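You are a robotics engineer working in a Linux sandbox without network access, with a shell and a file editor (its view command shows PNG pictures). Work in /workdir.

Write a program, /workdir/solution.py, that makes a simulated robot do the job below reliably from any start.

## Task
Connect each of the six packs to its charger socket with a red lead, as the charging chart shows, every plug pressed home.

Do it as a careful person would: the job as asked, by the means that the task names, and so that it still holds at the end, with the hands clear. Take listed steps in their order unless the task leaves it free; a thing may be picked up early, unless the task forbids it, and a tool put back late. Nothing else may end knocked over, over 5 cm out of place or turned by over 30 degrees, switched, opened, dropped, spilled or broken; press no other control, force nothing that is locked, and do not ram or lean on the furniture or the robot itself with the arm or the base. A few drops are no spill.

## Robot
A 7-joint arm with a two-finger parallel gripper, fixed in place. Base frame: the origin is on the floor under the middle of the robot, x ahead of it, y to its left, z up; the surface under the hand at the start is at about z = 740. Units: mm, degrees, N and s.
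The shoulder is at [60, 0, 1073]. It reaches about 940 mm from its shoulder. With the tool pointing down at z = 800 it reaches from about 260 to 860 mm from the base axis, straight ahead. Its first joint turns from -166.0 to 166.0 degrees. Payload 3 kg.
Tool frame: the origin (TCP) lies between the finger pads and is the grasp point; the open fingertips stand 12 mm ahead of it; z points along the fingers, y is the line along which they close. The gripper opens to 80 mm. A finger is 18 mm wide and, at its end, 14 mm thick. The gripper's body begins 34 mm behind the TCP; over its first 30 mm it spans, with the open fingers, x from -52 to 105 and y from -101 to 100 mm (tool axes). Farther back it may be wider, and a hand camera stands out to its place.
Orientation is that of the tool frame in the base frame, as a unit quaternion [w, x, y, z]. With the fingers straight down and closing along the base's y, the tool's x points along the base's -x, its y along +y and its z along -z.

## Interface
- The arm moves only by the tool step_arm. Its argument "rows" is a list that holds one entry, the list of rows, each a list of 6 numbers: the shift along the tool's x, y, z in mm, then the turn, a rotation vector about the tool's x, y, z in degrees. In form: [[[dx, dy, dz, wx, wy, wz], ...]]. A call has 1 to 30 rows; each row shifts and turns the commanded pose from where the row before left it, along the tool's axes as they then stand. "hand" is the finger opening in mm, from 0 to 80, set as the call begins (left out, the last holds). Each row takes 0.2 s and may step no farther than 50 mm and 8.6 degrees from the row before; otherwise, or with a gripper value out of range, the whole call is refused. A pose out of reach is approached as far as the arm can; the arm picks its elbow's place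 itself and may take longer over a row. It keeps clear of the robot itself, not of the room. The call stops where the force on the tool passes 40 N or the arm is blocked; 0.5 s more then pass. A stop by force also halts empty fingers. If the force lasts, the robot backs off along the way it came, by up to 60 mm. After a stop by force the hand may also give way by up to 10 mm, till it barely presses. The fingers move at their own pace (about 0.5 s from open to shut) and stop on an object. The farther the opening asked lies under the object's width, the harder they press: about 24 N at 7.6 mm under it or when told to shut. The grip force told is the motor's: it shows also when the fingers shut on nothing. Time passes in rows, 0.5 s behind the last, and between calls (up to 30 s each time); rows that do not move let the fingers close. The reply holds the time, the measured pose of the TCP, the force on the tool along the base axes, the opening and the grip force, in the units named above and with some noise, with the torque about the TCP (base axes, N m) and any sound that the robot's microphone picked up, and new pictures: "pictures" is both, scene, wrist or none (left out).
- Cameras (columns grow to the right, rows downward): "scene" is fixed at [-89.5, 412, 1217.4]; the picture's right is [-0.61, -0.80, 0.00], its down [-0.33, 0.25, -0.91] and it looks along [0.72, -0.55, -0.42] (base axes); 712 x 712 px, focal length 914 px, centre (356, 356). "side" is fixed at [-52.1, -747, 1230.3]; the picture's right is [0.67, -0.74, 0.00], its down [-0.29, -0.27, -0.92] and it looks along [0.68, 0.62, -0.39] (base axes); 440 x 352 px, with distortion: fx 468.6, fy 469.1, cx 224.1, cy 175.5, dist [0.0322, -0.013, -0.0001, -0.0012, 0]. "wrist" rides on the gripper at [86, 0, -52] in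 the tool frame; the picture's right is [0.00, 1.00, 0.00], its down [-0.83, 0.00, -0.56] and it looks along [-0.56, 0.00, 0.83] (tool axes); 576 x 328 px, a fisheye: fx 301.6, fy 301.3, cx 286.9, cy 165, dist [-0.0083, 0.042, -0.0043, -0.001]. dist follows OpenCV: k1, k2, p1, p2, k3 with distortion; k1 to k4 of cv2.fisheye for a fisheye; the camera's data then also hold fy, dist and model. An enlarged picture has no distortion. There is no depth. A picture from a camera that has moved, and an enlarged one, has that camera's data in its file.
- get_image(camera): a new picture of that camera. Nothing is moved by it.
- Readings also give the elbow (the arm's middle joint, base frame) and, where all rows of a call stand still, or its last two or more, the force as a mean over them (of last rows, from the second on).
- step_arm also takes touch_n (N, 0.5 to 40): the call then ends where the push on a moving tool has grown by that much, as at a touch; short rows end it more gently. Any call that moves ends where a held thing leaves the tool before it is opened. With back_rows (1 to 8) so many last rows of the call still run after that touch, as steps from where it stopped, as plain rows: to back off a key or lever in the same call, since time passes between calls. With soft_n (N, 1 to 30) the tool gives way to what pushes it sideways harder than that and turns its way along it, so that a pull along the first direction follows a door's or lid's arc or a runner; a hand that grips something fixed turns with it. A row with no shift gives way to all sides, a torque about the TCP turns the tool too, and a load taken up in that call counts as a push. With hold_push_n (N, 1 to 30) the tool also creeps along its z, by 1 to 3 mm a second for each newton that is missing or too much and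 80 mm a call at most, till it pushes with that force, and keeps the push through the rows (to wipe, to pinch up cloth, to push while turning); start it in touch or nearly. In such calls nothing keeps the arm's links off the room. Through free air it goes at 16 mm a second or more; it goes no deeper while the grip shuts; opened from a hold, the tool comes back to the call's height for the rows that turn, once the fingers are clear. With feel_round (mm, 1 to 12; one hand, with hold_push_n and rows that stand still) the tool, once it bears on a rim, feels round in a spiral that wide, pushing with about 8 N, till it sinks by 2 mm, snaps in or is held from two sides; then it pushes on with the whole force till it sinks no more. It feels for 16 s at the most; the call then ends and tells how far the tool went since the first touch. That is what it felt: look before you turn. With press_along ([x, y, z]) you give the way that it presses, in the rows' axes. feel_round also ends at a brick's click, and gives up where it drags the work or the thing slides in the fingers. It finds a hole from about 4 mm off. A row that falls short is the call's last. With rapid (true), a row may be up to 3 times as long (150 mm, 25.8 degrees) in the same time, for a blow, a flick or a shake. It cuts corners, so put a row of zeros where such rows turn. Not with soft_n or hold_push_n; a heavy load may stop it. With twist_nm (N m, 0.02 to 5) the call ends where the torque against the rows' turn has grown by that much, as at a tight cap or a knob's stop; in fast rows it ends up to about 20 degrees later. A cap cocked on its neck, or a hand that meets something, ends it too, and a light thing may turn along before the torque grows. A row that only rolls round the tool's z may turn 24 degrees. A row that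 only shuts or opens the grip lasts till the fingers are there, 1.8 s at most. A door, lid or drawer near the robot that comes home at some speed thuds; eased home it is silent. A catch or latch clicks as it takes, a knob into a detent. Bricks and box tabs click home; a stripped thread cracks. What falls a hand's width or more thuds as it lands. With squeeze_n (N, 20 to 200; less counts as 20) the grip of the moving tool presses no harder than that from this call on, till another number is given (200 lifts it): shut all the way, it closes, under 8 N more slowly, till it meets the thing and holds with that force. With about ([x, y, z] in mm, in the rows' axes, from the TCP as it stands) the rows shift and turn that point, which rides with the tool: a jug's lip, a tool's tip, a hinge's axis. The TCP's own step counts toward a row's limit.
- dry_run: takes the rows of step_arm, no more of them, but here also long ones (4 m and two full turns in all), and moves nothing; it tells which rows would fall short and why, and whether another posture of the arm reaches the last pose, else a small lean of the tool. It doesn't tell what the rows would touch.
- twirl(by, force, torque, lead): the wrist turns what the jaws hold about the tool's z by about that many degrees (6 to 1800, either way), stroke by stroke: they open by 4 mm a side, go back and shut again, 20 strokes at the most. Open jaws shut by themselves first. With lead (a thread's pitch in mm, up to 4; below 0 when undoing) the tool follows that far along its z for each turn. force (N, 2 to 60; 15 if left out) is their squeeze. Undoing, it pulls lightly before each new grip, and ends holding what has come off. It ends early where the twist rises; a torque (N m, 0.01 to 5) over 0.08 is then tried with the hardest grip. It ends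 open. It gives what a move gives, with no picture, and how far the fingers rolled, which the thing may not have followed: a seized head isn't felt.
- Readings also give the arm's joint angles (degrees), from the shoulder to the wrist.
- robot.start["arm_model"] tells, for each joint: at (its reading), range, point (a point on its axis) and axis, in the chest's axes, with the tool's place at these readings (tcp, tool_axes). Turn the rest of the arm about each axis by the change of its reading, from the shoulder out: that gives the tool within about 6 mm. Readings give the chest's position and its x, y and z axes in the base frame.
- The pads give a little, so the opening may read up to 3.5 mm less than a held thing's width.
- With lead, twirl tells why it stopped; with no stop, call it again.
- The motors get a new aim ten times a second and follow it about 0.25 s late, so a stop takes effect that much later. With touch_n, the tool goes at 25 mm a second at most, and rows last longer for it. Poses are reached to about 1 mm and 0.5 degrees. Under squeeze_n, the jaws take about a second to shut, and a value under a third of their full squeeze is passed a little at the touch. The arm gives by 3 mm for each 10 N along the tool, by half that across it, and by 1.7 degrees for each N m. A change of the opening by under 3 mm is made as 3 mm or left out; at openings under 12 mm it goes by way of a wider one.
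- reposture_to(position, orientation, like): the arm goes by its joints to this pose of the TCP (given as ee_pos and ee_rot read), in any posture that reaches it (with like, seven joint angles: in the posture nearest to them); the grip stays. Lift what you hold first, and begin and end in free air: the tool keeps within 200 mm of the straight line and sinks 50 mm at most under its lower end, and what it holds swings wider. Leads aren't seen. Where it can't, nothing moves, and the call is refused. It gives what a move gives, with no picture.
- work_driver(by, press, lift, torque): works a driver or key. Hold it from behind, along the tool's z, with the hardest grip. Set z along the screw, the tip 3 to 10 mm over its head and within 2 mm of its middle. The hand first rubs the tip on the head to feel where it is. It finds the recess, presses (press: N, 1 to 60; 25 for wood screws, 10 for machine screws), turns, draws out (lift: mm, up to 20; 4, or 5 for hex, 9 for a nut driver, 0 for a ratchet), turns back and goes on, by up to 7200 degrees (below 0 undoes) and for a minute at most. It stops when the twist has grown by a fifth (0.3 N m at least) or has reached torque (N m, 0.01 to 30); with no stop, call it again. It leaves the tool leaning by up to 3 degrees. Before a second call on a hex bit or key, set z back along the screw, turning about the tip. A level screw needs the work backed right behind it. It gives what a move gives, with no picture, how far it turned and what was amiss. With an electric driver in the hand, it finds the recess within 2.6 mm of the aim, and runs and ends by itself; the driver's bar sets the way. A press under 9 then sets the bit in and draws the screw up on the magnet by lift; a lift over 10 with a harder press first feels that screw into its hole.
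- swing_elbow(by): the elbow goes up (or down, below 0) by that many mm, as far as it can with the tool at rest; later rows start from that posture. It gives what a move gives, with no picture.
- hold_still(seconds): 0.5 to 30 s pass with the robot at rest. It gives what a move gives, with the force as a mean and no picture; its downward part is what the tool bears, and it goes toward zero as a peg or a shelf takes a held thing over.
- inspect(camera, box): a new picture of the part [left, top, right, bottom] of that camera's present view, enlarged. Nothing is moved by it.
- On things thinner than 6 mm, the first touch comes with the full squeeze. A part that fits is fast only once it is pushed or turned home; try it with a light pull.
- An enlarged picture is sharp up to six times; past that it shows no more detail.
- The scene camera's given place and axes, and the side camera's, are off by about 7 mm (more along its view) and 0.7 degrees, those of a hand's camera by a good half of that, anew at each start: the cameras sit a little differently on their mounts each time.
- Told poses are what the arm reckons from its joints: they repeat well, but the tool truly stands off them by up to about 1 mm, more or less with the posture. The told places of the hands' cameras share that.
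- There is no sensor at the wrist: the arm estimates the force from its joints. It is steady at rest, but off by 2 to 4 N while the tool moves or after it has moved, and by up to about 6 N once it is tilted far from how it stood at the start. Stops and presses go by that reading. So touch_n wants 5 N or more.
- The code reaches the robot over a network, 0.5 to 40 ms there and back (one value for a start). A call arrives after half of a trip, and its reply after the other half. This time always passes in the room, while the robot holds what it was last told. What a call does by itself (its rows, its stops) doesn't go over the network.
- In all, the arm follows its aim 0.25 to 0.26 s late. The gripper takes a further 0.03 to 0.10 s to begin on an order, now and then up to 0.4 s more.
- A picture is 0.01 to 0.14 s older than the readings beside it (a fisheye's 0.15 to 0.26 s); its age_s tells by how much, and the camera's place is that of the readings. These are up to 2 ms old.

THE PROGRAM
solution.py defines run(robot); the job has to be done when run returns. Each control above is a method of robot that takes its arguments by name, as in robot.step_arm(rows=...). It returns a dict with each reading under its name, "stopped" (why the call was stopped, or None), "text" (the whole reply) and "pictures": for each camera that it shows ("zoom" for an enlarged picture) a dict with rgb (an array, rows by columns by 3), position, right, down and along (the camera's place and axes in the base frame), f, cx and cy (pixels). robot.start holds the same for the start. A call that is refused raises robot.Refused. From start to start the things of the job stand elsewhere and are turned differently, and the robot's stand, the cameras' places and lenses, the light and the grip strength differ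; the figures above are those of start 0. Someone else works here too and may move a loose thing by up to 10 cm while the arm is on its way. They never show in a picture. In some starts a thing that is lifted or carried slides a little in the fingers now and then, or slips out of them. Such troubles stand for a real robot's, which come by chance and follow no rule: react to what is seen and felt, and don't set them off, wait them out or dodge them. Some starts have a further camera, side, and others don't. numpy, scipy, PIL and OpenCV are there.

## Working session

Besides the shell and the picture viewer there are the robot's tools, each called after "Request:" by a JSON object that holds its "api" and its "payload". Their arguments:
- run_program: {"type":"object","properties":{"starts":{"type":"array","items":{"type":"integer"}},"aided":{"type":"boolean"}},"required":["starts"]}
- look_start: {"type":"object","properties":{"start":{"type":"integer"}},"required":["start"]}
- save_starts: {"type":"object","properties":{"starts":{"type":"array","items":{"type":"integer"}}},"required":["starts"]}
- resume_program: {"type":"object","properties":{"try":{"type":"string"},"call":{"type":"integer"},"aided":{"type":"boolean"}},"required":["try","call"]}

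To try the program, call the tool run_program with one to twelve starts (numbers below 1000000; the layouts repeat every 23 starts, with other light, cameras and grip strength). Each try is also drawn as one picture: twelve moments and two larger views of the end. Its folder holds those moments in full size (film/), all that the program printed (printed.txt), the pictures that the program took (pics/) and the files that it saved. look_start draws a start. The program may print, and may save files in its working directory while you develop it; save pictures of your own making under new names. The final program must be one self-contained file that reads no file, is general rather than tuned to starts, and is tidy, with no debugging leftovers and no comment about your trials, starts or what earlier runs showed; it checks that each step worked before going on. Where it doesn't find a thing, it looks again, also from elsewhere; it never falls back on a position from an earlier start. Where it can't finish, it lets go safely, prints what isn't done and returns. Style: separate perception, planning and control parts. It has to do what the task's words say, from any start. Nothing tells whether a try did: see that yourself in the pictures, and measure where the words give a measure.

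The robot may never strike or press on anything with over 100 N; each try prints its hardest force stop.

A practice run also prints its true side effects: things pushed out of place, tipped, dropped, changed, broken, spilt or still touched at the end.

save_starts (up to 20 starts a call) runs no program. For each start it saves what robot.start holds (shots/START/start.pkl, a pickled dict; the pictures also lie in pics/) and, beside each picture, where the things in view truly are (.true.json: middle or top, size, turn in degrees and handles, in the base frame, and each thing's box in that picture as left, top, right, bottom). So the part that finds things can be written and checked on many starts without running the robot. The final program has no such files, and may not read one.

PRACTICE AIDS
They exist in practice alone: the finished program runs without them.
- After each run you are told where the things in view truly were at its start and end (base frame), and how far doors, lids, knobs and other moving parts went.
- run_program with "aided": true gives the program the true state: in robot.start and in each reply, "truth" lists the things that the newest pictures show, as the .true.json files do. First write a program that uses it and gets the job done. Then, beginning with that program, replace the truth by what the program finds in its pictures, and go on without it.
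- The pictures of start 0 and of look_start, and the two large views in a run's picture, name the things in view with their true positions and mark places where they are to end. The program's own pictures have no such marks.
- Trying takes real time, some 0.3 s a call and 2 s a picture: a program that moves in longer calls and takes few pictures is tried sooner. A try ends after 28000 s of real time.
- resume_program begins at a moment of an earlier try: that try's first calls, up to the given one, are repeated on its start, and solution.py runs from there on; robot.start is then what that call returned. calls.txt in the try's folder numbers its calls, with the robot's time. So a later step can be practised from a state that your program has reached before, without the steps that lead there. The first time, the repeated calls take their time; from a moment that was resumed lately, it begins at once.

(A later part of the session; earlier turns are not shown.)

Request:
{"api": "run_program", "payload": {"starts": [0,2,3,4,5,6,7,8,9,10,11]}}

```text
start 0: the program ran to its end; ended at 30 s after 20 calls; force stops 0; side effects: none; picture: runs/014_start0/film.png
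truly, at the start (base frame, mm): charging lead middle [659.0, 33.0, 754.0]; yellow plug middle [756.0, 3.0, 745.0], turned -104.0 degrees; yellow plug middle [556.0, 52.0, 745.0], turned -104.0 degrees; charging lead middle [640.0, 85.0, 743.0]; yellow plug middle [741.0, 65.0, 745.0], turned -101.0 degrees; yellow plug middle [539.0, 105.0, 745.0], turned -101.0 degrees; charging lead middle [550.0, 155.0, 743.0]; yellow plug middle [652.0, 168.0, 745.0], turned -83.0 degrees; yellow plug middle [447.0, 143.0, 745.0], turned -83.0 degrees; charging lead middle [697.0, -328.0, 744.0]; yellow plug middle [799.0, -318.0, 745.0], turned -85.0 degrees; yellow plug middle [594.0, -335.0, 745.0], turned -85.0 degrees; charging lead middle [562.0, -371.0, 743.0]; yellow plug middle [660.0, -405.0, 745.0], turned -109.0 degrees; yellow plug middle [465.0, -336.0, 745.0], turned -109.0 degrees; charging lead middle [629.0, -461.0, 743.0]
truly, at the end (base frame, mm): charging lead middle [659.0, 33.0, 754.0]; yellow plug middle [756.0, 3.0, 745.0], turned -104.0 degrees; yellow plug middle [556.0, 52.0, 745.0], turned -104.0 degrees; charging lead middle [640.0, 85.0, 743.0]; yellow plug middle [741.0, 65.0, 745.0], turned -101.0 degrees; yellow plug middle [539.0, 105.0, 745.0], turned -101.0 degrees; charging lead middle [550.0, 155.0, 743.0]; yellow plug middle [652.0, 168.0, 745.0], turned -83.0 degrees; yellow plug middle [447.0, 143.0, 745.0], turned -83.0 degrees; charging lead middle [697.0, -328.0, 744.0]; yellow plug middle [799.0, -318.0, 745.0], turned -85.0 degrees; yellow plug middle [594.0, -335.0, 745.0], turned -85.0 degrees; charging lead middle [562.0, -371.0, 743.0]; yellow plug middle [660.0, -405.0, 745.0], turned -109.0 degrees; yellow plug middle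 [465.0, -336.0, 745.0], turned -109.0 degrees; charging lead middle [629.0, -461.0, 743.0]
[-3.82  1.9   5.58 -0.08 -0.01  0.18] [-0.8   2.28  0.08] [ 519.04 -142.63  740.08] 0.0 [  97.39  125.02   51.01   97.27 -124.98   51.01]

start 2: the program ran to its end; ended at 30 s after 20 calls; force stops 0; side effects: none; picture: runs/014_start2/film.png
truly, at the start (base frame, mm): charging lead middle [659.0, 97.0, 743.0]; yellow plug middle [762.0, 89.0, 745.0], turned -95.0 degrees; yellow plug middle [557.0, 106.0, 745.0], turned -95.0 degrees; charging lead middle [676.0, 154.0, 743.0]; yellow plug middle [779.0, 152.0, 745.0], turned -91.0 degrees; yellow plug middle [573.0, 156.0, 745.0], turned -91.0 degrees; charging lead middle [538.0, 191.0, 743.0]; yellow plug middle [638.0, 166.0, 745.0], turned -104.0 degrees; yellow plug middle [438.0, 216.0, 745.0], turned -104.0 degrees; charging lead middle [675.0, -266.0, 747.0]; yellow plug middle [763.0, -230.0, 745.0], turned -75.0 degrees; yellow plug middle [564.0, -281.0, 745.0], turned -76.0 degrees; charging lead middle [697.0, -323.0, 743.0]; yellow plug middle [799.0, -309.0, 745.0], turned -82.0 degrees; yellow plug middle [595.0, -338.0, 745.0], turned -82.0 degrees; charging lead middle [567.0, -390.0, 743.0]
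truly, at the end (base frame, mm): charging lead middle [659.0, 97.0, 743.0]; yellow plug middle [762.0, 89.0, 745.0], turned -95.0 degrees; yellow plug middle [557.0, 106.0, 745.0], turned -95.0 degrees; charging lead middle [676.0, 154.0, 743.0]; yellow plug middle [779.0, 152.0, 745.0], turned -91.0 degrees; yellow plug middle [573.0, 156.0, 745.0], turned -91.0 degrees; charging lead middle [538.0, 191.0, 743.0]; yellow plug middle [638.0, 166.0, 745.0], turned -104.0 degrees; yellow plug middle [438.0, 216.0, 745.0], turned -104.0 degrees; charging lead middle [675.0, -266.0, 747.0]; yellow plug middle [763.0, -230.0, 745.0], turned -75.0 degrees; yellow plug middle [564.0, -281.0, 745.0], turned -76.0 degrees; charging lead middle [697.0, -323.0, 743.0]; yellow plug middle [799.0, -309.0, 745.0], turned -82.0 degrees; yellow plug middle [595.0, -338.0, 745.0], turned -82.0 degrees; charging lead middle [567.0, -390.0, 743.0]
[-2.09 -2.81  1.78 -0.23 -0.1   0.38] [-0.01 -3.34 -0.56] [569.38 -93.72 739.44] -0.0 [  97.26  125.01   51.1    97.31 -124.99   51.1 ]

start 3: the program ran to its end; ended at 32 s after 20 calls; force stops 0; side effects: none; picture: runs/014_start3/film.png
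truly, at the start (base frame, mm): charging lead middle [692.0, 113.0, 743.0]; yellow plug middle [581.0, 140.0, 745.0], turned -120.0 degrees; charging lead middle [669.0, 202.0, 743.0]; yellow plug middle [772.0, 202.0, 745.0], turned -90.0 degrees; yellow plug middle [566.0, 202.0, 745.0], turned -90.0 degrees; charging lead middle [713.0, 289.0, 743.0]; yellow plug middle [815.0, 301.0, 745.0], turned -84.0 degrees; yellow plug middle [610.0, 278.0, 745.0], turned -84.0 degrees; charging lead middle [598.0, -237.0, 746.0]; yellow plug middle [696.0, -254.0, 745.0], turned -105.0 degrees; yellow plug middle [496.0, -201.0, 745.0], turned -105.0 degrees; charging lead middle [658.0, -258.0, 743.0]; yellow plug middle [761.0, -268.0, 745.0], turned -96.0 degrees; yellow plug middle [556.0, -248.0, 745.0], turned -96.0 degrees; charging lead middle [689.0, -319.0, 743.0]; yellow plug middle [792.0, -321.0, 745.0], turned -91.0 degrees
truly, at the end (base frame, mm): charging lead middle [692.0, 113.0, 743.0]; yellow plug middle [762.0, 37.0, 745.0], turned -123.0 degrees; yellow plug middle [581.0, 140.0, 745.0], turned -120.0 degrees; charging lead middle [669.0, 202.0, 743.0]; yellow plug middle [772.0, 202.0, 745.0], turned -90.0 degrees; yellow plug middle [566.0, 202.0, 745.0], turned -90.0 degrees; charging lead middle [713.0, 289.0, 743.0]; yellow plug middle [815.0, 301.0, 745.0], turned -84.0 degrees; yellow plug middle [610.0, 278.0, 745.0], turned -84.0 degrees; charging lead middle [598.0, -237.0, 746.0]; yellow plug middle [696.0, -254.0, 745.0], turned -105.0 degrees; yellow plug middle [496.0, -201.0, 745.0], turned -105.0 degrees; charging lead middle [658.0, -258.0, 743.0]; yellow plug middle [761.0, -268.0, 745.0], turned -96.0 degrees; yellow plug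 middle [556.0, -248.0, 745.0], turned -96.0 degrees; charging lead middle [689.0, -319.0, 743.0]
[-0.92  1.24  2.58 -0.72  0.38 -0.06] [0.55 5.8  0.97] [569.01 -42.06 740.97] 0.0 [  97.27  124.97   51.     97.28 -125.03   51.  ]

start 4: the program ran to its end; ended at 29 s after 20 calls; force stops 0; side effects: none; picture: runs/014_start4/film.png
truly, at the start (base frame, mm): charging lead middle [650.0, 91.0, 743.0]; yellow plug middle [747.0, 75.0, 745.0], turned -93.0 degrees; yellow plug middle [542.0, 85.0, 745.0], turned -93.0 degrees; charging lead middle [674.0, 141.0, 743.0]; yellow plug middle [776.0, 135.0, 745.0], turned -93.0 degrees; yellow plug middle [571.0, 147.0, 745.0], turned -93.0 degrees; charging lead middle [692.0, 180.0, 743.0]; yellow plug middle [795.0, 172.0, 745.0], turned -94.0 degrees; yellow plug middle [589.0, 188.0, 745.0], turned -94.0 degrees; charging lead middle [632.0, -296.0, 745.0]; yellow plug middle [736.0, -313.0, 746.0], turned -102.0 degrees; yellow plug middle [530.0, -289.0, 745.0], turned -93.0 degrees; charging lead middle [674.0, -307.0, 744.0]; yellow plug middle [770.0, -337.0, 745.0], turned -104.0 degrees; yellow plug middle [579.0, -268.0, 750.0], turned -113.0 degrees; charging lead middle [651.0, -408.0, 743.0]
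truly, at the end (base frame, mm): charging lead middle [650.0, 91.0, 743.0]; yellow plug middle [747.0, 75.0, 745.0], turned -93.0 degrees; yellow plug middle [542.0, 85.0, 745.0], turned -93.0 degrees; charging lead middle [674.0, 141.0, 743.0]; yellow plug middle [776.0, 135.0, 745.0], turned -93.0 degrees; yellow plug middle [571.0, 147.0, 745.0], turned -93.0 degrees; charging lead middle [692.0, 180.0, 743.0]; yellow plug middle [795.0, 172.0, 745.0], turned -94.0 degrees; yellow plug middle [589.0, 188.0, 745.0], turned -94.0 degrees; charging lead middle [632.0, -296.0, 745.0]; yellow plug middle [736.0, -313.0, 746.0], turned -102.0 degrees; yellow plug middle [530.0, -289.0, 745.0], turned -93.0 degrees; charging lead middle [674.0, -307.0, 744.0]; yellow plug middle [770.0, -337.0, 745.0], turned -104.0 degrees; yellow plug middle [579.0, -268.0, 750.0], turned -113.0 degrees; charging lead middle [651.0, -408.0, 743.0]
[-0.66  3.06 -4.36  0.64  0.   -0.15] [4.02 0.15 0.05] [568.5  -93.32 740.05] 0.0 [  97.28  125.15   50.93   97.39 -124.85   50.93]

start 5: the program ran to its end; ended at 30 s after 20 calls; force stops 0; side effects: none; picture: runs/014_start5/film.png
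truly, at the start (base frame, mm): charging lead middle [591.0, 157.0, 743.0]; yellow plug middle [694.0, 150.0, 745.0], turned -94.0 degrees; yellow plug middle [488.0, 163.0, 745.0], turned -94.0 degrees; charging lead middle [655.0, 230.0, 743.0]; yellow plug middle [744.0, 291.0, 745.0], turned -61.0 degrees; yellow plug middle [565.0, 190.0, 745.0], turned -61.0 degrees; charging lead middle [548.0, 244.0, 743.0]; yellow plug middle [647.0, 270.0, 745.0], turned -75.0 degrees; yellow plug middle [448.0, 218.0, 745.0], turned -75.0 degrees; charging lead middle [613.0, -236.0, 745.0]; yellow plug middle [708.0, -218.0, 745.0], turned -89.0 degrees; yellow plug middle [502.0, -225.0, 745.0], turned -88.0 degrees; charging lead middle [688.0, -264.0, 744.0]; yellow plug middle [791.0, -271.0, 745.0], turned -93.0 degrees; yellow plug middle [585.0, -257.0, 746.0], turned -94.0 degrees; charging lead middle [601.0, -357.0, 743.0]
truly, at the end (base frame, mm): charging lead middle [591.0, 157.0, 743.0]; yellow plug middle [694.0, 150.0, 745.0], turned -94.0 degrees; yellow plug middle [488.0, 163.0, 745.0], turned -94.0 degrees; charging lead middle [655.0, 230.0, 743.0]; yellow plug middle [744.0, 291.0, 745.0], turned -61.0 degrees; yellow plug middle [565.0, 190.0, 745.0], turned -61.0 degrees; charging lead middle [548.0, 244.0, 743.0]; yellow plug middle [647.0, 270.0, 745.0], turned -75.0 degrees; yellow plug middle [448.0, 218.0, 745.0], turned -75.0 degrees; charging lead middle [613.0, -236.0, 745.0]; yellow plug middle [708.0, -218.0, 745.0], turned -89.0 degrees; yellow plug middle [502.0, -225.0, 745.0], turned -88.0 degrees; charging lead middle [688.0, -264.0, 744.0]; yellow plug middle [791.0, -271.0, 745.0], turned -93.0 degrees; yellow plug middle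 [585.0, -257.0, 746.0], turned -94.0 degrees; charging lead middle [601.0, -357.0, 743.0]
[-0.29  0.66  4.64 -0.03  0.25 -0.24] [-4.21  1.94 -0.82] [518.96 -42.9  739.18] 0.0 [  97.32  124.92   51.07   97.29 -125.08   51.07]

start 6: the program ran to its end; ended at 30 s after 20 calls; force stops 0; side effects: none; picture: runs/014_start6/film.png
truly, at the start (base frame, mm): charging lead middle [592.0, 192.0, 743.0]; yellow plug middle [691.0, 178.0, 745.0], turned -94.0 degrees; yellow plug middle [485.0, 192.0, 745.0], turned -94.0 degrees; charging lead middle [599.0, 235.0, 743.0]; yellow plug middle [702.0, 242.0, 745.0], turned -86.0 degrees; yellow plug middle [497.0, 228.0, 745.0], turned -86.0 degrees; charging lead middle [713.0, 334.0, 743.0]; yellow plug middle [814.0, 354.0, 745.0], turned -79.0 degrees; yellow plug middle [612.0, 314.0, 745.0], turned -79.0 degrees; charging lead middle [562.0, -214.0, 744.0]; yellow plug middle [665.0, -230.0, 749.0], turned -102.0 degrees; yellow plug middle [459.0, -208.0, 745.0], turned -92.0 degrees; charging lead middle [624.0, -232.0, 744.0]; yellow plug middle [727.0, -217.0, 745.0], turned -83.0 degrees; yellow plug middle [520.0, -245.0, 746.0], turned -84.0 degrees; charging lead middle [616.0, -324.0, 743.0]
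truly, at the end (base frame, mm): charging lead middle [592.0, 192.0, 743.0]; yellow plug middle [691.0, 178.0, 745.0], turned -94.0 degrees; yellow plug middle [485.0, 192.0, 745.0], turned -94.0 degrees; charging lead middle [599.0, 235.0, 743.0]; yellow plug middle [702.0, 242.0, 745.0], turned -86.0 degrees; yellow plug middle [497.0, 228.0, 745.0], turned -86.0 degrees; charging lead middle [713.0, 334.0, 743.0]; yellow plug middle [814.0, 354.0, 745.0], turned -79.0 degrees; yellow plug middle [612.0, 314.0, 745.0], turned -79.0 degrees; charging lead middle [562.0, -214.0, 744.0]; yellow plug middle [665.0, -230.0, 749.0], turned -102.0 degrees; yellow plug middle [459.0, -208.0, 745.0], turned -92.0 degrees; charging lead middle [624.0, -232.0, 744.0]; yellow plug middle [727.0, -217.0, 745.0], turned -83.0 degrees; yellow plug middle [520.0, -245.0, 746.0], turned -84.0 degrees; charging lead middle [616.0, -324.0, 743.0]
[ 6.09  3.02 -7.19  0.04 -0.19  0.1 ] [4.18 8.32 0.09] [519.38   7.02 740.09] -0.1 [  97.31  124.94   51.05   97.21 -125.06   51.05]

start 7: the program ran to its end; ended at 31 s after 20 calls; force stops 0; side effects: none; picture: runs/014_start7/film.png
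truly, at the start (base frame, mm): charging lead middle [692.0, 189.0, 744.0]; yellow plug middle [793.0, 170.0, 745.0], turned -100.0 degrees; yellow plug middle [590.0, 205.0, 745.0], turned -100.0 degrees; charging lead middle [614.0, 277.0, 743.0]; yellow plug middle [716.0, 268.0, 745.0], turned -95.0 degrees; yellow plug middle [511.0, 286.0, 745.0], turned -95.0 degrees; charging lead middle [692.0, 332.0, 743.0]; yellow plug middle [794.0, 320.0, 745.0], turned -97.0 degrees; yellow plug middle [590.0, 344.0, 745.0], turned -97.0 degrees; charging lead middle [671.0, -182.0, 743.0]; yellow plug middle [773.0, -168.0, 745.0], turned -82.0 degrees; yellow plug middle [569.0, -195.0, 745.0], turned -82.0 degrees; charging lead middle [749.0, -282.0, 743.0]; yellow plug middle [849.0, -260.0, 745.0], turned -78.0 degrees; yellow plug middle [648.0, -304.0, 745.0], turned -78.0 degrees; charging lead middle [619.0, -290.0, 743.0]
truly, at the end (base frame, mm): charging lead middle [692.0, 189.0, 744.0]; yellow plug middle [793.0, 170.0, 745.0], turned -100.0 degrees; yellow plug middle [590.0, 205.0, 745.0], turned -100.0 degrees; charging lead middle [614.0, 277.0, 743.0]; yellow plug middle [716.0, 268.0, 745.0], turned -95.0 degrees; yellow plug middle [511.0, 286.0, 745.0], turned -95.0 degrees; charging lead middle [692.0, 332.0, 743.0]; yellow plug middle [794.0, 320.0, 745.0], turned -97.0 degrees; yellow plug middle [590.0, 344.0, 745.0], turned -97.0 degrees; charging lead middle [671.0, -182.0, 743.0]; yellow plug middle [773.0, -168.0, 745.0], turned -82.0 degrees; yellow plug middle [569.0, -195.0, 745.0], turned -82.0 degrees; charging lead middle [749.0, -282.0, 743.0]; yellow plug middle [849.0, -260.0, 745.0], turned -78.0 degrees; yellow plug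 middle [648.0, -304.0, 745.0], turned -78.0 degrees; charging lead middle [619.0, -290.0, 743.0]
[11.66  1.87 -7.03  0.18 -0.07 -0.34] [-0.76 -2.87  0.1 ] [569.79   6.67 740.1 ] 0.1 [  97.32  125.04   51.07   97.19 -124.96   51.07]

start 8: the program ran to its end; ended at 29 s after 20 calls; force stops 0; side effects: none; picture: runs/014_start8/film.png
truly, at the start (base frame, mm): charging lead middle [612.0, 87.0, 743.0]; yellow plug middle [707.0, 67.0, 745.0], turned -93.0 degrees; yellow plug middle [502.0, 80.0, 745.0], turned -93.0 degrees; charging lead middle [624.0, 141.0, 743.0]; yellow plug middle [727.0, 145.0, 745.0], turned -88.0 degrees; yellow plug middle [521.0, 137.0, 745.0], turned -88.0 degrees; charging lead middle [486.0, 179.0, 743.0]; yellow plug middle [589.0, 166.0, 745.0], turned -97.0 degrees; yellow plug middle [384.0, 192.0, 745.0], turned -97.0 degrees; charging lead middle [675.0, -265.0, 744.0]; yellow plug middle [769.0, -234.0, 745.0], turned -82.0 degrees; yellow plug middle [564.0, -261.0, 745.0], turned -82.0 degrees; charging lead middle [677.0, -299.0, 743.0]; yellow plug middle [779.0, -282.0, 745.0], turned -81.0 degrees; yellow plug middle [575.0, -315.0, 745.0], turned -81.0 degrees; charging lead middle [604.0, -363.0, 743.0]
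truly, at the end (base frame, mm): charging lead middle [612.0, 87.0, 743.0]; yellow plug middle [707.0, 67.0, 745.0], turned -93.0 degrees; yellow plug middle [502.0, 80.0, 745.0], turned -93.0 degrees; charging lead middle [624.0, 141.0, 743.0]; yellow plug middle [727.0, 145.0, 745.0], turned -88.0 degrees; yellow plug middle [521.0, 137.0, 745.0], turned -88.0 degrees; charging lead middle [486.0, 179.0, 743.0]; yellow plug middle [589.0, 166.0, 745.0], turned -97.0 degrees; yellow plug middle [384.0, 192.0, 745.0], turned -97.0 degrees; charging lead middle [675.0, -265.0, 744.0]; yellow plug middle [769.0, -234.0, 745.0], turned -82.0 degrees; yellow plug middle [564.0, -261.0, 745.0], turned -82.0 degrees; charging lead middle [677.0, -299.0, 743.0]; yellow plug middle [779.0, -282.0, 745.0], turned -81.0 degrees; yellow plug middle [575.0, -315.0, 745.0], turned -81.0 degrees; charging lead middle [604.0, -363.0, 743.0]
[ 1.19 -4.    0.41 -0.17  0.07  0.08] [-2.35 -2.11 -0.07] [518.65 -93.06 739.93] 0.0 [  97.3   125.02   51.01   97.31 -124.98   51.01]

start 9: the program ran to its end; ended at 29 s after 20 calls; force stops 0; side effects: none; picture: runs/014_start9/film.png
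truly, at the start (base frame, mm): charging lead middle [748.0, 78.0, 743.0]; yellow plug middle [855.0, 43.0, 745.0], turned -105.0 degrees; yellow plug middle [656.0, 97.0, 745.0], turned -104.0 degrees; charging lead middle [646.0, 146.0, 743.0]; yellow plug middle [745.0, 176.0, 745.0], turned -74.0 degrees; yellow plug middle [548.0, 115.0, 745.0], turned -72.0 degrees; charging lead middle [812.0, 195.0, 743.0]; yellow plug middle [905.0, 153.0, 745.0], turned -115.0 degrees; yellow plug middle [717.0, 235.0, 745.0], turned -112.0 degrees; charging lead middle [780.0, -274.0, 744.0]; yellow plug middle [873.0, -239.0, 745.0], turned -83.0 degrees; yellow plug middle [669.0, -263.0, 745.0], turned -83.0 degrees; charging lead middle [748.0, -341.0, 743.0]; yellow plug middle [851.0, -341.0, 745.0], turned -90.0 degrees; yellow plug middle [645.0, -342.0, 745.0], turned -90.0 degrees; charging lead middle [745.0, -395.0, 743.0]
truly, at the end (base frame, mm): charging lead middle [748.0, 78.0, 743.0]; yellow plug middle [855.0, 43.0, 745.0], turned -105.0 degrees; yellow plug middle [656.0, 97.0, 745.0], turned -104.0 degrees; charging lead middle [646.0, 146.0, 743.0]; yellow plug middle [745.0, 176.0, 745.0], turned -74.0 degrees; yellow plug middle [548.0, 115.0, 745.0], turned -72.0 degrees; charging lead middle [812.0, 195.0, 743.0]; yellow plug middle [905.0, 153.0, 745.0], turned -115.0 degrees; yellow plug middle [717.0, 235.0, 745.0], turned -112.0 degrees; charging lead middle [780.0, -274.0, 744.0]; yellow plug middle [873.0, -239.0, 745.0], turned -83.0 degrees; yellow plug middle [669.0, -263.0, 745.0], turned -83.0 degrees; charging lead middle [748.0, -341.0, 743.0]; yellow plug middle [851.0, -341.0, 745.0], turned -90.0 degrees; yellow plug middle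 [645.0, -342.0, 745.0], turned -90.0 degrees; charging lead middle [745.0, -395.0, 743.0]
[-3.43 -3.07  5.78 -0.15 -0.03  0.21] [-2.61 -2.6   0.17] [618.61 -93.52 740.17] -0.1 [  97.32  124.95   51.     97.28 -125.05   51.  ]

start 10: the program ran to its end; ended at 31 s after 20 calls; force stops 0; side effects: none; picture: runs/014_start10/film.png
truly, at the start (base frame, mm): charging lead middle [380.0, 454.0, 746.0]; yellow plug middle [457.0, 522.0, 745.0], turned -48.0 degrees; yellow plug middle [304.0, 384.0, 745.0], turned -48.0 degrees; charging lead middle [457.0, 507.0, 750.0]; yellow plug middle [537.0, 565.0, 745.0], turned -46.0 degrees; yellow plug middle [388.0, 423.0, 745.0], turned -46.0 degrees; charging lead middle [338.0, 563.0, 743.0]; yellow plug middle [392.0, 651.0, 745.0], turned -31.0 degrees; yellow plug middle [285.0, 475.0, 745.0], turned -31.0 degrees; charging lead middle [738.0, 259.0, 744.0]; yellow plug middle [820.0, 328.0, 745.0], turned -49.0 degrees; yellow plug middle [664.0, 194.0, 745.0], turned -49.0 degrees; charging lead middle [743.0, 197.0, 743.0]; yellow plug middle [819.0, 266.0, 745.0], turned -47.0 degrees; yellow plug middle [667.0, 127.0, 745.0], turned -47.0 degrees; charging lead middle [687.0, 111.0, 747.0]
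truly, at the end (base frame, mm): charging lead middle [380.0, 454.0, 746.0]; yellow plug middle [457.0, 522.0, 745.0], turned -48.0 degrees; yellow plug middle [304.0, 384.0, 745.0], turned -48.0 degrees; charging lead middle [457.0, 507.0, 750.0]; yellow plug middle [537.0, 565.0, 745.0], turned -46.0 degrees; yellow plug middle [388.0, 423.0, 745.0], turned -46.0 degrees; charging lead middle [338.0, 563.0, 743.0]; yellow plug middle [392.0, 651.0, 745.0], turned -31.0 degrees; yellow plug middle [285.0, 475.0, 745.0], turned -31.0 degrees; charging lead middle [738.0, 259.0, 744.0]; yellow plug middle [820.0, 328.0, 745.0], turned -49.0 degrees; yellow plug middle [664.0, 194.0, 745.0], turned -49.0 degrees; charging lead middle [743.0, 197.0, 743.0]; yellow plug middle [819.0, 266.0, 745.0], turned -47.0 degrees; yellow plug middle [667.0, 127.0, 745.0], turned -47.0 degrees; charging lead middle [687.0, 111.0, 747.0]
[ 0.05  0.06 -2.74 -0.13 -0.26  0.11] [ 4.19 -1.2  -0.7 ] [503.48 301.86 739.3 ] 45.0 [  97.35  124.91   51.13   97.22 -125.09   51.13]

start 11: the program ran to its end; ended at 33 s after 20 calls; force stops 0; side effects: none; picture: runs/014_start11/film.png
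truly, at the start (base frame, mm): charging lead middle [698.0, 170.0, 746.0]; yellow plug middle [786.0, 124.0, 745.0], turned -107.0 degrees; yellow plug middle [589.0, 185.0, 745.0], turned -107.0 degrees; charging lead middle [603.0, 273.0, 743.0]; yellow plug middle [706.0, 284.0, 745.0], turned -84.0 degrees; yellow plug middle [501.0, 262.0, 745.0], turned -84.0 degrees; charging lead middle [707.0, 336.0, 743.0]; yellow plug middle [809.0, 345.0, 745.0], turned -85.0 degrees; yellow plug middle [604.0, 328.0, 745.0], turned -85.0 degrees; charging lead middle [603.0, -201.0, 744.0]; yellow plug middle [706.0, -188.0, 746.0], turned -83.0 degrees; yellow plug middle [500.0, -213.0, 745.0], turned -84.0 degrees; charging lead middle [663.0, -227.0, 744.0]; yellow plug middle [766.0, -232.0, 745.0], turned -92.0 degrees; yellow plug middle [559.0, -217.0, 746.0], turned -97.0 degrees; charging lead middle [638.0, -289.0, 743.0]
truly, at the end (base frame, mm): charging lead middle [698.0, 170.0, 746.0]; yellow plug middle [786.0, 124.0, 745.0], turned -107.0 degrees; yellow plug middle [589.0, 185.0, 745.0], turned -107.0 degrees; charging lead middle [603.0, 273.0, 743.0]; yellow plug middle [706.0, 284.0, 745.0], turned -84.0 degrees; yellow plug middle [501.0, 262.0, 745.0], turned -84.0 degrees; charging lead middle [707.0, 336.0, 743.0]; yellow plug middle [809.0, 345.0, 745.0], turned -85.0 degrees; yellow plug middle [604.0, 328.0, 745.0], turned -85.0 degrees; charging lead middle [603.0, -201.0, 744.0]; yellow plug middle [706.0, -188.0, 746.0], turned -83.0 degrees; yellow plug middle [500.0, -213.0, 745.0], turned -84.0 degrees; charging lead middle [663.0, -227.0, 744.0]; yellow plug middle [766.0, -232.0, 745.0], turned -92.0 degrees; yellow plug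 middle [559.0, -217.0, 746.0], turned -97.0 degrees; charging lead middle [638.0, -289.0, 743.0]
[-0.22  2.84  0.94 -0.45 -0.07  0.07] [1.55 4.98 0.55] [569.82   7.69 740.55] -0.0 [  97.3   124.93   51.2    97.2  -125.07   51.2 ]
```

Request:
{"api": "run_program", "payload": {"starts": [12,13,14,15,16,17,18,19,20,21,22]}}

```text
start 12: the program ran to its end; ended at 29 s after 20 calls; force stops 0; side effects: none; picture: runs/015_start12/film.png
truly, at the start (base frame, mm): charging lead middle [671.0, 0.0, 743.0]; yellow plug middle [773.0, 8.0, 745.0], turned -86.0 degrees; yellow plug middle [568.0, -8.0, 745.0], turned -86.0 degrees; charging lead middle [665.0, 45.0, 743.0]; yellow plug middle [768.0, 43.0, 745.0], turned -91.0 degrees; yellow plug middle [562.0, 47.0, 745.0], turned -91.0 degrees; charging lead middle [636.0, 133.0, 743.0]; yellow plug middle [736.0, 108.0, 745.0], turned -104.0 degrees; yellow plug middle [536.0, 157.0, 745.0], turned -104.0 degrees; charging lead middle [603.0, -420.0, 744.0]; yellow plug middle [706.0, -408.0, 746.0], turned -84.0 degrees; yellow plug middle [501.0, -433.0, 745.0], turned -83.0 degrees; charging lead middle [673.0, -430.0, 744.0]; yellow plug middle [776.0, -431.0, 745.0], turned -90.0 degrees; yellow plug middle [569.0, -428.0, 746.0], turned -92.0 degrees; charging lead middle [604.0, -489.0, 743.0]
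truly, at the end (base frame, mm): charging lead middle [671.0, 0.0, 743.0]; yellow plug middle [773.0, 8.0, 745.0], turned -86.0 degrees; yellow plug middle [568.0, -8.0, 745.0], turned -86.0 degrees; charging lead middle [665.0, 45.0, 743.0]; yellow plug middle [768.0, 43.0, 745.0], turned -91.0 degrees; yellow plug middle [562.0, 47.0, 745.0], turned -91.0 degrees; charging lead middle [636.0, 133.0, 743.0]; yellow plug middle [736.0, 108.0, 745.0], turned -104.0 degrees; yellow plug middle [536.0, 157.0, 745.0], turned -104.0 degrees; charging lead middle [603.0, -420.0, 744.0]; yellow plug middle [706.0, -408.0, 746.0], turned -84.0 degrees; yellow plug middle [501.0, -433.0, 745.0], turned -83.0 degrees; charging lead middle [673.0, -430.0, 744.0]; yellow plug middle [776.0, -431.0, 745.0], turned -90.0 degrees; yellow plug middle [569.0, -428.0, 746.0], turned -92.0 degrees; charging lead middle [604.0, -489.0, 743.0]
[ 1.58 -1.21 -4.77 -0.08 -0.12 -0.06] [ 4.87 -0.61 -0.83] [ 568.56 -193.    739.17] 0.0 [  97.37  124.94   50.97   97.27 -125.06   50.97]

start 13: the program ran to its end; ended at 29 s after 20 calls; force stops 0; side effects: none; picture: runs/015_start13/film.png
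truly, at the start (base frame, mm): charging lead middle [330.0, 555.0, 743.0]; yellow plug middle [401.0, 630.0, 745.0], turned -44.0 degrees; yellow plug middle [260.0, 481.0, 745.0], turned -44.0 degrees; charging lead middle [327.0, 681.0, 757.0]; yellow plug middle [426.0, 711.0, 745.0], turned -71.0 degrees; yellow plug middle [228.0, 648.0, 746.0], turned -73.0 degrees; charging lead middle [252.0, 650.0, 743.0]; yellow plug middle [340.0, 704.0, 745.0], turned -58.0 degrees; yellow plug middle [164.0, 596.0, 745.0], turned -58.0 degrees; charging lead middle [615.0, 233.0, 745.0]; yellow plug middle [673.0, 319.0, 746.0], turned -33.0 degrees; yellow plug middle [555.0, 149.0, 745.0], turned -37.0 degrees; charging lead middle [665.0, 260.0, 745.0]; yellow plug middle [734.0, 339.0, 745.0], turned -44.0 degrees; yellow plug middle [603.0, 178.0, 746.0], turned -36.0 degrees; charging lead middle [748.0, 242.0, 743.0]
truly, at the end (base frame, mm): charging lead middle [330.0, 555.0, 743.0]; yellow plug middle [401.0, 630.0, 745.0], turned -44.0 degrees; yellow plug middle [260.0, 481.0, 745.0], turned -44.0 degrees; charging lead middle [327.0, 681.0, 757.0]; yellow plug middle [426.0, 711.0, 745.0], turned -71.0 degrees; yellow plug middle [228.0, 648.0, 746.0], turned -73.0 degrees; charging lead middle [252.0, 650.0, 743.0]; yellow plug middle [340.0, 704.0, 745.0], turned -58.0 degrees; yellow plug middle [164.0, 596.0, 745.0], turned -58.0 degrees; charging lead middle [615.0, 233.0, 745.0]; yellow plug middle [673.0, 319.0, 746.0], turned -33.0 degrees; yellow plug middle [555.0, 149.0, 745.0], turned -37.0 degrees; charging lead middle [665.0, 260.0, 745.0]; yellow plug middle [734.0, 339.0, 745.0], turned -44.0 degrees; yellow plug middle [603.0, 178.0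, 746.0], turned -36.0 degrees; charging lead middle [748.0, 242.0, 743.0]
[-1.65  0.94  6.96  0.24 -0.02 -0.11] [-4.47 -0.25  0.78] [432.81 372.18 740.78] 45.0 [  97.24  125.04   51.25   97.31 -124.96   51.25]

start 14: the program ran to its end; ended at 30 s after 20 calls; force stops 0; side effects: none; picture: runs/015_start14/film.png
truly, at the start (base frame, mm): charging lead middle [639.0, -8.0, 745.0]; yellow plug middle [742.0, -10.0, 745.0], turned -90.0 degrees; yellow plug middle [536.0, -9.0, 745.0], turned -90.0 degrees; charging lead middle [613.0, 50.0, 743.0]; yellow plug middle [718.0, 61.0, 745.0], turned -82.0 degrees; yellow plug middle [509.0, 38.0, 745.0], turned -81.0 degrees; charging lead middle [644.0, 137.0, 743.0]; yellow plug middle [747.0, 160.0, 745.0], turned -75.0 degrees; yellow plug middle [541.0, 115.0, 745.0], turned -76.0 degrees; charging lead middle [680.0, -357.0, 746.0]; yellow plug middle [565.0, -366.0, 745.0], turned -75.0 degrees; charging lead middle [687.0, -390.0, 743.0]; yellow plug middle [784.0, -356.0, 745.0], turned -71.0 degrees; yellow plug middle [590.0, -424.0, 745.0], turned -71.0 degrees; charging lead middle [708.0, -482.0, 743.0]; yellow plug middle [804.0, -447.0, 745.0], turned -70.0 degrees
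truly, at the end (base frame, mm): charging lead middle [639.0, -8.0, 745.0]; yellow plug middle [742.0, -10.0, 745.0], turned -90.0 degrees; yellow plug middle [536.0, -9.0, 745.0], turned -90.0 degrees; charging lead middle [613.0, 50.0, 743.0]; yellow plug middle [718.0, 61.0, 745.0], turned -82.0 degrees; yellow plug middle [509.0, 38.0, 745.0], turned -81.0 degrees; charging lead middle [644.0, 137.0, 743.0]; yellow plug middle [747.0, 160.0, 745.0], turned -75.0 degrees; yellow plug middle [541.0, 115.0, 745.0], turned -76.0 degrees; charging lead middle [680.0, -357.0, 746.0]; yellow plug middle [764.0, -312.0, 745.0], turned -74.0 degrees; yellow plug middle [565.0, -366.0, 745.0], turned -75.0 degrees; charging lead middle [687.0, -390.0, 743.0]; yellow plug middle [784.0, -356.0, 745.0], turned -71.0 degrees; yellow plug middle [590.0, -424.0, 745.0], turned -71.0 degrees; charging lead middle [708.0, -482.0, 743.0]
[ 1.09 -3.35 -1.45 -0.12  0.25 -0.06] [-1.59 -1.33  0.04] [ 568.45 -193.92  740.04] -0.2 [  97.29  124.97   50.92   97.3  -125.03   50.92]

start 15: the program ran to its end; ended at 30 s after 20 calls; force stops 0; side effects: none; picture: runs/015_start15/film.png
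truly, at the start (base frame, mm): charging lead middle [603.0, 139.0, 743.0]; yellow plug middle [699.0, 120.0, 745.0], turned -93.0 degrees; yellow plug middle [494.0, 132.0, 745.0], turned -93.0 degrees; charging lead middle [550.0, 210.0, 743.0]; yellow plug middle [651.0, 226.0, 745.0], turned -81.0 degrees; yellow plug middle [448.0, 195.0, 745.0], turned -81.0 degrees; charging lead middle [575.0, 283.0, 743.0]; yellow plug middle [678.0, 286.0, 745.0], turned -89.0 degrees; yellow plug middle [472.0, 281.0, 745.0], turned -89.0 degrees; charging lead middle [534.0, -256.0, 747.0]; yellow plug middle [635.0, -246.0, 745.0], turned -84.0 degrees; yellow plug middle [430.0, -266.0, 745.0], turned -84.0 degrees; charging lead middle [648.0, -279.0, 751.0]; yellow plug middle [751.0, -285.0, 745.0], turned -93.0 degrees; yellow plug middle [545.0, -273.0, 745.0], turned -93.0 degrees; charging lead middle [615.0, -346.0, 743.0]
truly, at the end (base frame, mm): charging lead middle [603.0, 139.0, 743.0]; yellow plug middle [699.0, 120.0, 745.0], turned -93.0 degrees; yellow plug middle [494.0, 132.0, 745.0], turned -93.0 degrees; charging lead middle [550.0, 210.0, 743.0]; yellow plug middle [651.0, 226.0, 745.0], turned -81.0 degrees; yellow plug middle [448.0, 195.0, 745.0], turned -81.0 degrees; charging lead middle [575.0, 283.0, 743.0]; yellow plug middle [678.0, 286.0, 745.0], turned -89.0 degrees; yellow plug middle [472.0, 281.0, 745.0], turned -89.0 degrees; charging lead middle [534.0, -256.0, 747.0]; yellow plug middle [635.0, -246.0, 745.0], turned -84.0 degrees; yellow plug middle [430.0, -266.0, 745.0], turned -84.0 degrees; charging lead middle [648.0, -279.0, 751.0]; yellow plug middle [751.0, -285.0, 745.0], turned -93.0 degrees; yellow plug middle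 [545.0, -273.0, 745.0], turned -93.0 degrees; charging lead middle [615.0, -346.0, 743.0]
[-0.67 -5.29  0.91 -0.53 -0.    0.28] [ 0.2  -2.02 -0.34] [520.02 -42.19 739.66] 0.0 [  97.26  124.94   51.09   97.27 -125.06   51.09]

start 16: the program ran to its end; ended at 31 s after 20 calls; force stops 0; side effects: none; picture: runs/015_start16/film.png
truly, at the start (base frame, mm): charging lead middle [326.0, 638.0, 746.0]; yellow plug middle [417.0, 664.0, 745.0], turned -62.0 degrees; yellow plug middle [236.0, 565.0, 745.0], turned -61.0 degrees; charging lead middle [259.0, 674.0, 743.0]; yellow plug middle [334.0, 745.0, 745.0], turned -46.0 degrees; yellow plug middle [184.0, 603.0, 745.0], turned -46.0 degrees; charging lead middle [178.0, 682.0, 743.0]; yellow plug middle [249.0, 756.0, 745.0], turned -44.0 degrees; yellow plug middle [107.0, 607.0, 745.0], turned -44.0 degrees; charging lead middle [605.0, 429.0, 753.0]; yellow plug middle [684.0, 504.0, 745.0], turned -43.0 degrees; yellow plug middle [543.0, 353.0, 745.0], turned -43.0 degrees; charging lead middle [600.0, 360.0, 743.0]; yellow plug middle [658.0, 443.0, 745.0], turned -37.0 degrees; yellow plug middle [534.0, 278.0, 745.0], turned -37.0 degrees; charging lead middle [643.0, 306.0, 743.0]
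truly, at the end (base frame, mm): charging lead middle [326.0, 638.0, 746.0]; yellow plug middle [417.0, 664.0, 745.0], turned -62.0 degrees; yellow plug middle [236.0, 565.0, 745.0], turned -61.0 degrees; charging lead middle [259.0, 674.0, 743.0]; yellow plug middle [334.0, 745.0, 745.0], turned -46.0 degrees; yellow plug middle [184.0, 603.0, 745.0], turned -46.0 degrees; charging lead middle [178.0, 682.0, 743.0]; yellow plug middle [249.0, 756.0, 745.0], turned -44.0 degrees; yellow plug middle [107.0, 607.0, 745.0], turned -44.0 degrees; charging lead middle [605.0, 429.0, 753.0]; yellow plug middle [684.0, 504.0, 745.0], turned -43.0 degrees; yellow plug middle [543.0, 353.0, 745.0], turned -43.0 degrees; charging lead middle [600.0, 360.0, 743.0]; yellow plug middle [658.0, 443.0, 745.0], turned -37.0 degrees; yellow plug middle [534.0, 278.0, 745.0], turned -37.0 degrees; charging lead middle [643.0, 306.0, 743.0]
[ 0.49  3.52 -4.37  0.29  0.42 -0.21] [-0.1   2.88  0.94] [362.38 442.43 740.94] 44.8 [  97.3   124.98   50.86   97.33 -125.02   50.86]

start 17: the program ran to its end; ended at 30 s after 20 calls; force stops 0; side effects: none; picture: runs/015_start17/film.png
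truly, at the start (base frame, mm): charging lead middle [636.0, 88.0, 743.0]; yellow plug middle [727.0, 49.0, 745.0], turned -102.0 degrees; yellow plug middle [525.0, 93.0, 745.0], turned -102.0 degrees; charging lead middle [629.0, 122.0, 743.0]; yellow plug middle [731.0, 108.0, 745.0], turned -98.0 degrees; yellow plug middle [527.0, 136.0, 745.0], turned -98.0 degrees; charging lead middle [681.0, 205.0, 743.0]; yellow plug middle [784.0, 212.0, 745.0], turned -86.0 degrees; yellow plug middle [578.0, 198.0, 745.0], turned -86.0 degrees; charging lead middle [552.0, -324.0, 748.0]; yellow plug middle [650.0, -313.0, 745.0], turned -87.0 degrees; yellow plug middle [445.0, -325.0, 745.0], turned -87.0 degrees; charging lead middle [608.0, -332.0, 743.0]; yellow plug middle [710.0, -325.0, 745.0], turned -86.0 degrees; yellow plug middle [505.0, -339.0, 745.0], turned -86.0 degrees; charging lead middle [494.0, -357.0, 743.0]
truly, at the end (base frame, mm): charging lead middle [636.0, 88.0, 743.0]; yellow plug middle [727.0, 49.0, 745.0], turned -102.0 degrees; yellow plug middle [525.0, 93.0, 745.0], turned -102.0 degrees; charging lead middle [629.0, 122.0, 743.0]; yellow plug middle [731.0, 108.0, 745.0], turned -98.0 degrees; yellow plug middle [527.0, 136.0, 745.0], turned -98.0 degrees; charging lead middle [681.0, 205.0, 743.0]; yellow plug middle [784.0, 212.0, 745.0], turned -86.0 degrees; yellow plug middle [578.0, 198.0, 745.0], turned -86.0 degrees; charging lead middle [552.0, -324.0, 748.0]; yellow plug middle [650.0, -313.0, 745.0], turned -87.0 degrees; yellow plug middle [445.0, -325.0, 745.0], turned -87.0 degrees; charging lead middle [608.0, -332.0, 743.0]; yellow plug middle [710.0, -325.0, 745.0], turned -86.0 degrees; yellow plug middle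 [505.0, -339.0, 745.0], turned -86.0 degrees; charging lead middle [494.0, -357.0, 743.0]
[ 0.84 -0.75 -3.5  -0.36  0.18  0.04] [1.46 2.23 0.22] [518.53 -93.03 740.22] 0.0 [  97.31  125.03   51.01   97.31 -124.97   51.01]

start 18: the program ran to its end; ended at 31 s after 20 calls; force stops 0; side effects: none; picture: runs/015_start18/film.png
truly, at the start (base frame, mm): charging lead middle [617.0, 194.0, 743.0]; yellow plug middle [719.0, 194.0, 745.0], turned -88.0 degrees; yellow plug middle [513.0, 189.0, 745.0], turned -88.0 degrees; charging lead middle [617.0, 235.0, 743.0]; yellow plug middle [720.0, 232.0, 745.0], turned -92.0 degrees; yellow plug middle [514.0, 238.0, 745.0], turned -92.0 degrees; charging lead middle [609.0, 323.0, 743.0]; yellow plug middle [709.0, 348.0, 745.0], turned -76.0 degrees; yellow plug middle [509.0, 298.0, 745.0], turned -76.0 degrees; charging lead middle [587.0, -194.0, 747.0]; yellow plug middle [685.0, -182.0, 745.0], turned -90.0 degrees; yellow plug middle [479.0, -181.0, 745.0], turned -90.0 degrees; charging lead middle [642.0, -219.0, 743.0]; yellow plug middle [744.0, -203.0, 745.0], turned -81.0 degrees; yellow plug middle [538.0, -230.0, 745.0], turned -86.0 degrees; charging lead middle [570.0, -286.0, 743.0]
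truly, at the end (base frame, mm): charging lead middle [617.0, 194.0, 743.0]; yellow plug middle [719.0, 194.0, 745.0], turned -88.0 degrees; yellow plug middle [513.0, 189.0, 745.0], turned -88.0 degrees; charging lead middle [617.0, 235.0, 743.0]; yellow plug middle [720.0, 232.0, 745.0], turned -92.0 degrees; yellow plug middle [514.0, 238.0, 745.0], turned -92.0 degrees; charging lead middle [609.0, 323.0, 743.0]; yellow plug middle [709.0, 348.0, 745.0], turned -76.0 degrees; yellow plug middle [509.0, 298.0, 745.0], turned -76.0 degrees; charging lead middle [587.0, -194.0, 747.0]; yellow plug middle [685.0, -182.0, 745.0], turned -90.0 degrees; yellow plug middle [479.0, -181.0, 745.0], turned -90.0 degrees; charging lead middle [642.0, -219.0, 743.0]; yellow plug middle [744.0, -203.0, 745.0], turned -81.0 degrees; yellow plug middle [538.0, -230.0, 745.0], turned -86.0 degrees; charging lead middle [570.0, -286.0, 743.0]
[-1.55 -0.24 -1.46 -0.15  0.32 -0.02] [ 0.84  1.52 -0.11] [519.3    6.03 739.89] -0.1 [  97.28  124.99   51.07   97.31 -125.01   51.07]

start 19: the program ran to its end; ended at 29 s after 20 calls; force stops 0; side effects: none; picture: runs/015_start19/film.png
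truly, at the start (base frame, mm): charging lead middle [638.0, 33.0, 743.0]; yellow plug middle [734.0, 3.0, 745.0], turned -100.0 degrees; yellow plug middle [531.0, 40.0, 745.0], turned -100.0 degrees; charging lead middle [552.0, 90.0, 743.0]; yellow plug middle [647.0, 125.0, 745.0], turned -68.0 degrees; yellow plug middle [457.0, 48.0, 745.0], turned -68.0 degrees; charging lead middle [689.0, 153.0, 754.0]; yellow plug middle [793.0, 154.0, 745.0], turned -92.0 degrees; yellow plug middle [587.0, 159.0, 745.0], turned -92.0 degrees; charging lead middle [610.0, -337.0, 743.0]; yellow plug middle [713.0, -355.0, 745.0], turned -119.0 degrees; yellow plug middle [501.0, -323.0, 745.0], turned -86.0 degrees; charging lead middle [631.0, -385.0, 743.0]; yellow plug middle [734.0, -390.0, 745.0], turned -93.0 degrees; yellow plug middle [528.0, -380.0, 745.0], turned -93.0 degrees; charging lead middle [619.0, -464.0, 743.0]
truly, at the end (base frame, mm): charging lead middle [638.0, 33.0, 743.0]; yellow plug middle [734.0, 3.0, 745.0], turned -100.0 degrees; yellow plug middle [531.0, 40.0, 745.0], turned -100.0 degrees; charging lead middle [552.0, 90.0, 743.0]; yellow plug middle [647.0, 125.0, 745.0], turned -68.0 degrees; yellow plug middle [457.0, 48.0, 745.0], turned -68.0 degrees; charging lead middle [689.0, 153.0, 754.0]; yellow plug middle [793.0, 154.0, 745.0], turned -92.0 degrees; yellow plug middle [587.0, 159.0, 745.0], turned -92.0 degrees; charging lead middle [610.0, -337.0, 743.0]; yellow plug middle [713.0, -355.0, 745.0], turned -119.0 degrees; yellow plug middle [501.0, -323.0, 745.0], turned -86.0 degrees; charging lead middle [631.0, -385.0, 743.0]; yellow plug middle [734.0, -390.0, 745.0], turned -93.0 degrees; yellow plug middle [528.0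, -380.0, 745.0], turned -93.0 degrees; charging lead middle [619.0, -464.0, 743.0]
[-0.37 -1.41  2.54  0.14  0.18 -0.12] [-2.63 -0.79 -0.37] [ 518.67 -142.85  739.63] -0.0 [  97.28  125.06   51.07   97.27 -124.94   51.07]

start 20: the program ran to its end; ended at 30 s after 20 calls; force stops 0; side effects: none; picture: runs/015_start20/film.png
truly, at the start (base frame, mm): charging lead middle [703.0, 227.0, 743.0]; yellow plug middle [802.0, 255.0, 745.0], turned -74.0 degrees; yellow plug middle [604.0, 198.0, 745.0], turned -74.0 degrees; charging lead middle [569.0, 234.0, 743.0]; yellow plug middle [665.0, 270.0, 745.0], turned -70.0 degrees; yellow plug middle [472.0, 198.0, 745.0], turned -70.0 degrees; charging lead middle [626.0, 335.0, 743.0]; yellow plug middle [725.0, 365.0, 745.0], turned -73.0 degrees; yellow plug middle [528.0, 306.0, 745.0], turned -73.0 degrees; charging lead middle [637.0, -166.0, 743.0]; yellow plug middle [730.0, -129.0, 745.0], turned -76.0 degrees; yellow plug middle [530.0, -179.0, 745.0], turned -76.0 degrees; charging lead middle [608.0, -223.0, 743.0]; yellow plug middle [710.0, -215.0, 745.0], turned -85.0 degrees; yellow plug middle [505.0, -231.0, 745.0], turned -85.0 degrees; charging lead middle [625.0, -307.0, 743.0]
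truly, at the end (base frame, mm): charging lead middle [703.0, 227.0, 743.0]; yellow plug middle [802.0, 255.0, 745.0], turned -74.0 degrees; yellow plug middle [604.0, 198.0, 745.0], turned -74.0 degrees; charging lead middle [569.0, 234.0, 743.0]; yellow plug middle [665.0, 270.0, 745.0], turned -70.0 degrees; yellow plug middle [472.0, 198.0, 745.0], turned -70.0 degrees; charging lead middle [626.0, 335.0, 743.0]; yellow plug middle [725.0, 365.0, 745.0], turned -73.0 degrees; yellow plug middle [528.0, 306.0, 745.0], turned -73.0 degrees; charging lead middle [637.0, -166.0, 743.0]; yellow plug middle [730.0, -129.0, 745.0], turned -76.0 degrees; yellow plug middle [530.0, -179.0, 745.0], turned -76.0 degrees; charging lead middle [608.0, -223.0, 743.0]; yellow plug middle [710.0, -215.0, 745.0], turned -85.0 degrees; yellow plug middle [505.0, -231.0, 745.0], turned -85.0 degrees; charging lead middle [625.0, -307.0, 743.0]
[-5.9   0.66  0.57  0.02 -0.34  0.19] [5.62 1.88 0.39] [519.16   6.86 740.39] -0.0 [  97.31  125.01   51.07   97.32 -124.99   51.07]

start 21: the program ran to its end; ended at 30 s after 20 calls; force stops 0; side effects: none; picture: runs/015_start21/film.png
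truly, at the start (base frame, mm): charging lead middle [635.0, 82.0, 743.0]; yellow plug middle [730.0, 55.0, 745.0], turned -97.0 degrees; yellow plug middle [526.0, 81.0, 745.0], turned -97.0 degrees; charging lead middle [611.0, 154.0, 743.0]; yellow plug middle [714.0, 148.0, 745.0], turned -93.0 degrees; yellow plug middle [508.0, 159.0, 745.0], turned -93.0 degrees; charging lead middle [521.0, 199.0, 746.0]; yellow plug middle [624.0, 210.0, 745.0], turned -84.0 degrees; yellow plug middle [419.0, 188.0, 745.0], turned -84.0 degrees; charging lead middle [569.0, -287.0, 746.0]; yellow plug middle [674.0, -288.0, 745.0], turned -92.0 degrees; yellow plug middle [465.0, -287.0, 745.0], turned -91.0 degrees; charging lead middle [615.0, -325.0, 746.0]; yellow plug middle [718.0, -331.0, 746.0], turned -93.0 degrees; yellow plug middle [512.0, -320.0, 745.0], turned -92.0 degrees; charging lead middle [624.0, -398.0, 743.0]
truly, at the end (base frame, mm): charging lead middle [635.0, 82.0, 743.0]; yellow plug middle [730.0, 55.0, 745.0], turned -97.0 degrees; yellow plug middle [526.0, 81.0, 745.0], turned -97.0 degrees; charging lead middle [611.0, 154.0, 743.0]; yellow plug middle [714.0, 148.0, 745.0], turned -93.0 degrees; yellow plug middle [508.0, 159.0, 745.0], turned -93.0 degrees; charging lead middle [521.0, 199.0, 746.0]; yellow plug middle [624.0, 210.0, 745.0], turned -84.0 degrees; yellow plug middle [419.0, 188.0, 745.0], turned -84.0 degrees; charging lead middle [569.0, -287.0, 746.0]; yellow plug middle [674.0, -288.0, 745.0], turned -92.0 degrees; yellow plug middle [465.0, -287.0, 745.0], turned -91.0 degrees; charging lead middle [615.0, -325.0, 746.0]; yellow plug middle [718.0, -331.0, 746.0], turned -93.0 degrees; yellow plug middle [512.0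, -320.0, 745.0], turned -92.0 degrees; charging lead middle [624.0, -398.0, 743.0]
[ 1.37 -3.94 -1.1   0.46 -0.23  0.27] [-1.48 -7.35  0.46] [519.27 -93.38 740.46] 0.1 [  97.32  125.02   50.99   97.31 -124.98   50.99]

start 22: the program ran to its end; ended at 28 s after 20 calls; force stops 0; side effects: none; picture: runs/015_start22/film.png
truly, at the start (base frame, mm): charging lead middle [660.0, -5.0, 743.0]; yellow plug middle [760.0, -10.0, 745.0], turned -89.0 degrees; yellow plug middle [554.0, -15.0, 745.0], turned -89.0 degrees; charging lead middle [670.0, 48.0, 743.0]; yellow plug middle [773.0, 52.0, 745.0], turned -88.0 degrees; yellow plug middle [567.0, 45.0, 745.0], turned -88.0 degrees; charging lead middle [694.0, 135.0, 743.0]; yellow plug middle [797.0, 135.0, 745.0], turned -90.0 degrees; yellow plug middle [591.0, 136.0, 745.0], turned -90.0 degrees; charging lead middle [606.0, -394.0, 745.0]; yellow plug middle [705.0, -402.0, 745.0], turned -91.0 degrees; yellow plug middle [504.0, -375.0, 745.0], turned -102.0 degrees; charging lead middle [634.0, -441.0, 745.0]; yellow plug middle [737.0, -435.0, 746.0], turned -87.0 degrees; yellow plug middle [530.0, -448.0, 745.0], turned -88.0 degrees; charging lead middle [687.0, -462.0, 745.0]
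truly, at the end (base frame, mm): charging lead middle [660.0, -5.0, 743.0]; yellow plug middle [760.0, -10.0, 745.0], turned -89.0 degrees; yellow plug middle [554.0, -15.0, 745.0], turned -89.0 degrees; charging lead middle [670.0, 48.0, 743.0]; yellow plug middle [773.0, 52.0, 745.0], turned -88.0 degrees; yellow plug middle [567.0, 45.0, 745.0], turned -88.0 degrees; charging lead middle [694.0, 135.0, 743.0]; yellow plug middle [797.0, 135.0, 745.0], turned -90.0 degrees; yellow plug middle [591.0, 136.0, 745.0], turned -90.0 degrees; charging lead middle [606.0, -394.0, 745.0]; yellow plug middle [705.0, -402.0, 745.0], turned -91.0 degrees; yellow plug middle [504.0, -375.0, 745.0], turned -102.0 degrees; charging lead middle [634.0, -441.0, 745.0]; yellow plug middle [737.0, -435.0, 746.0], turned -87.0 degrees; yellow plug middle [530.0, -448.0, 745.0], turned -88.0 degrees; charging lead middle [687.0, -462.0, 745.0]
[ 1.22 -3.45 -5.52  0.19 -0.3  -0.25] [ 5.41 -4.49  0.05] [ 569.07 -192.76  740.05] 0.0 [  97.33  125.     50.92   97.33 -125.     50.92]
```

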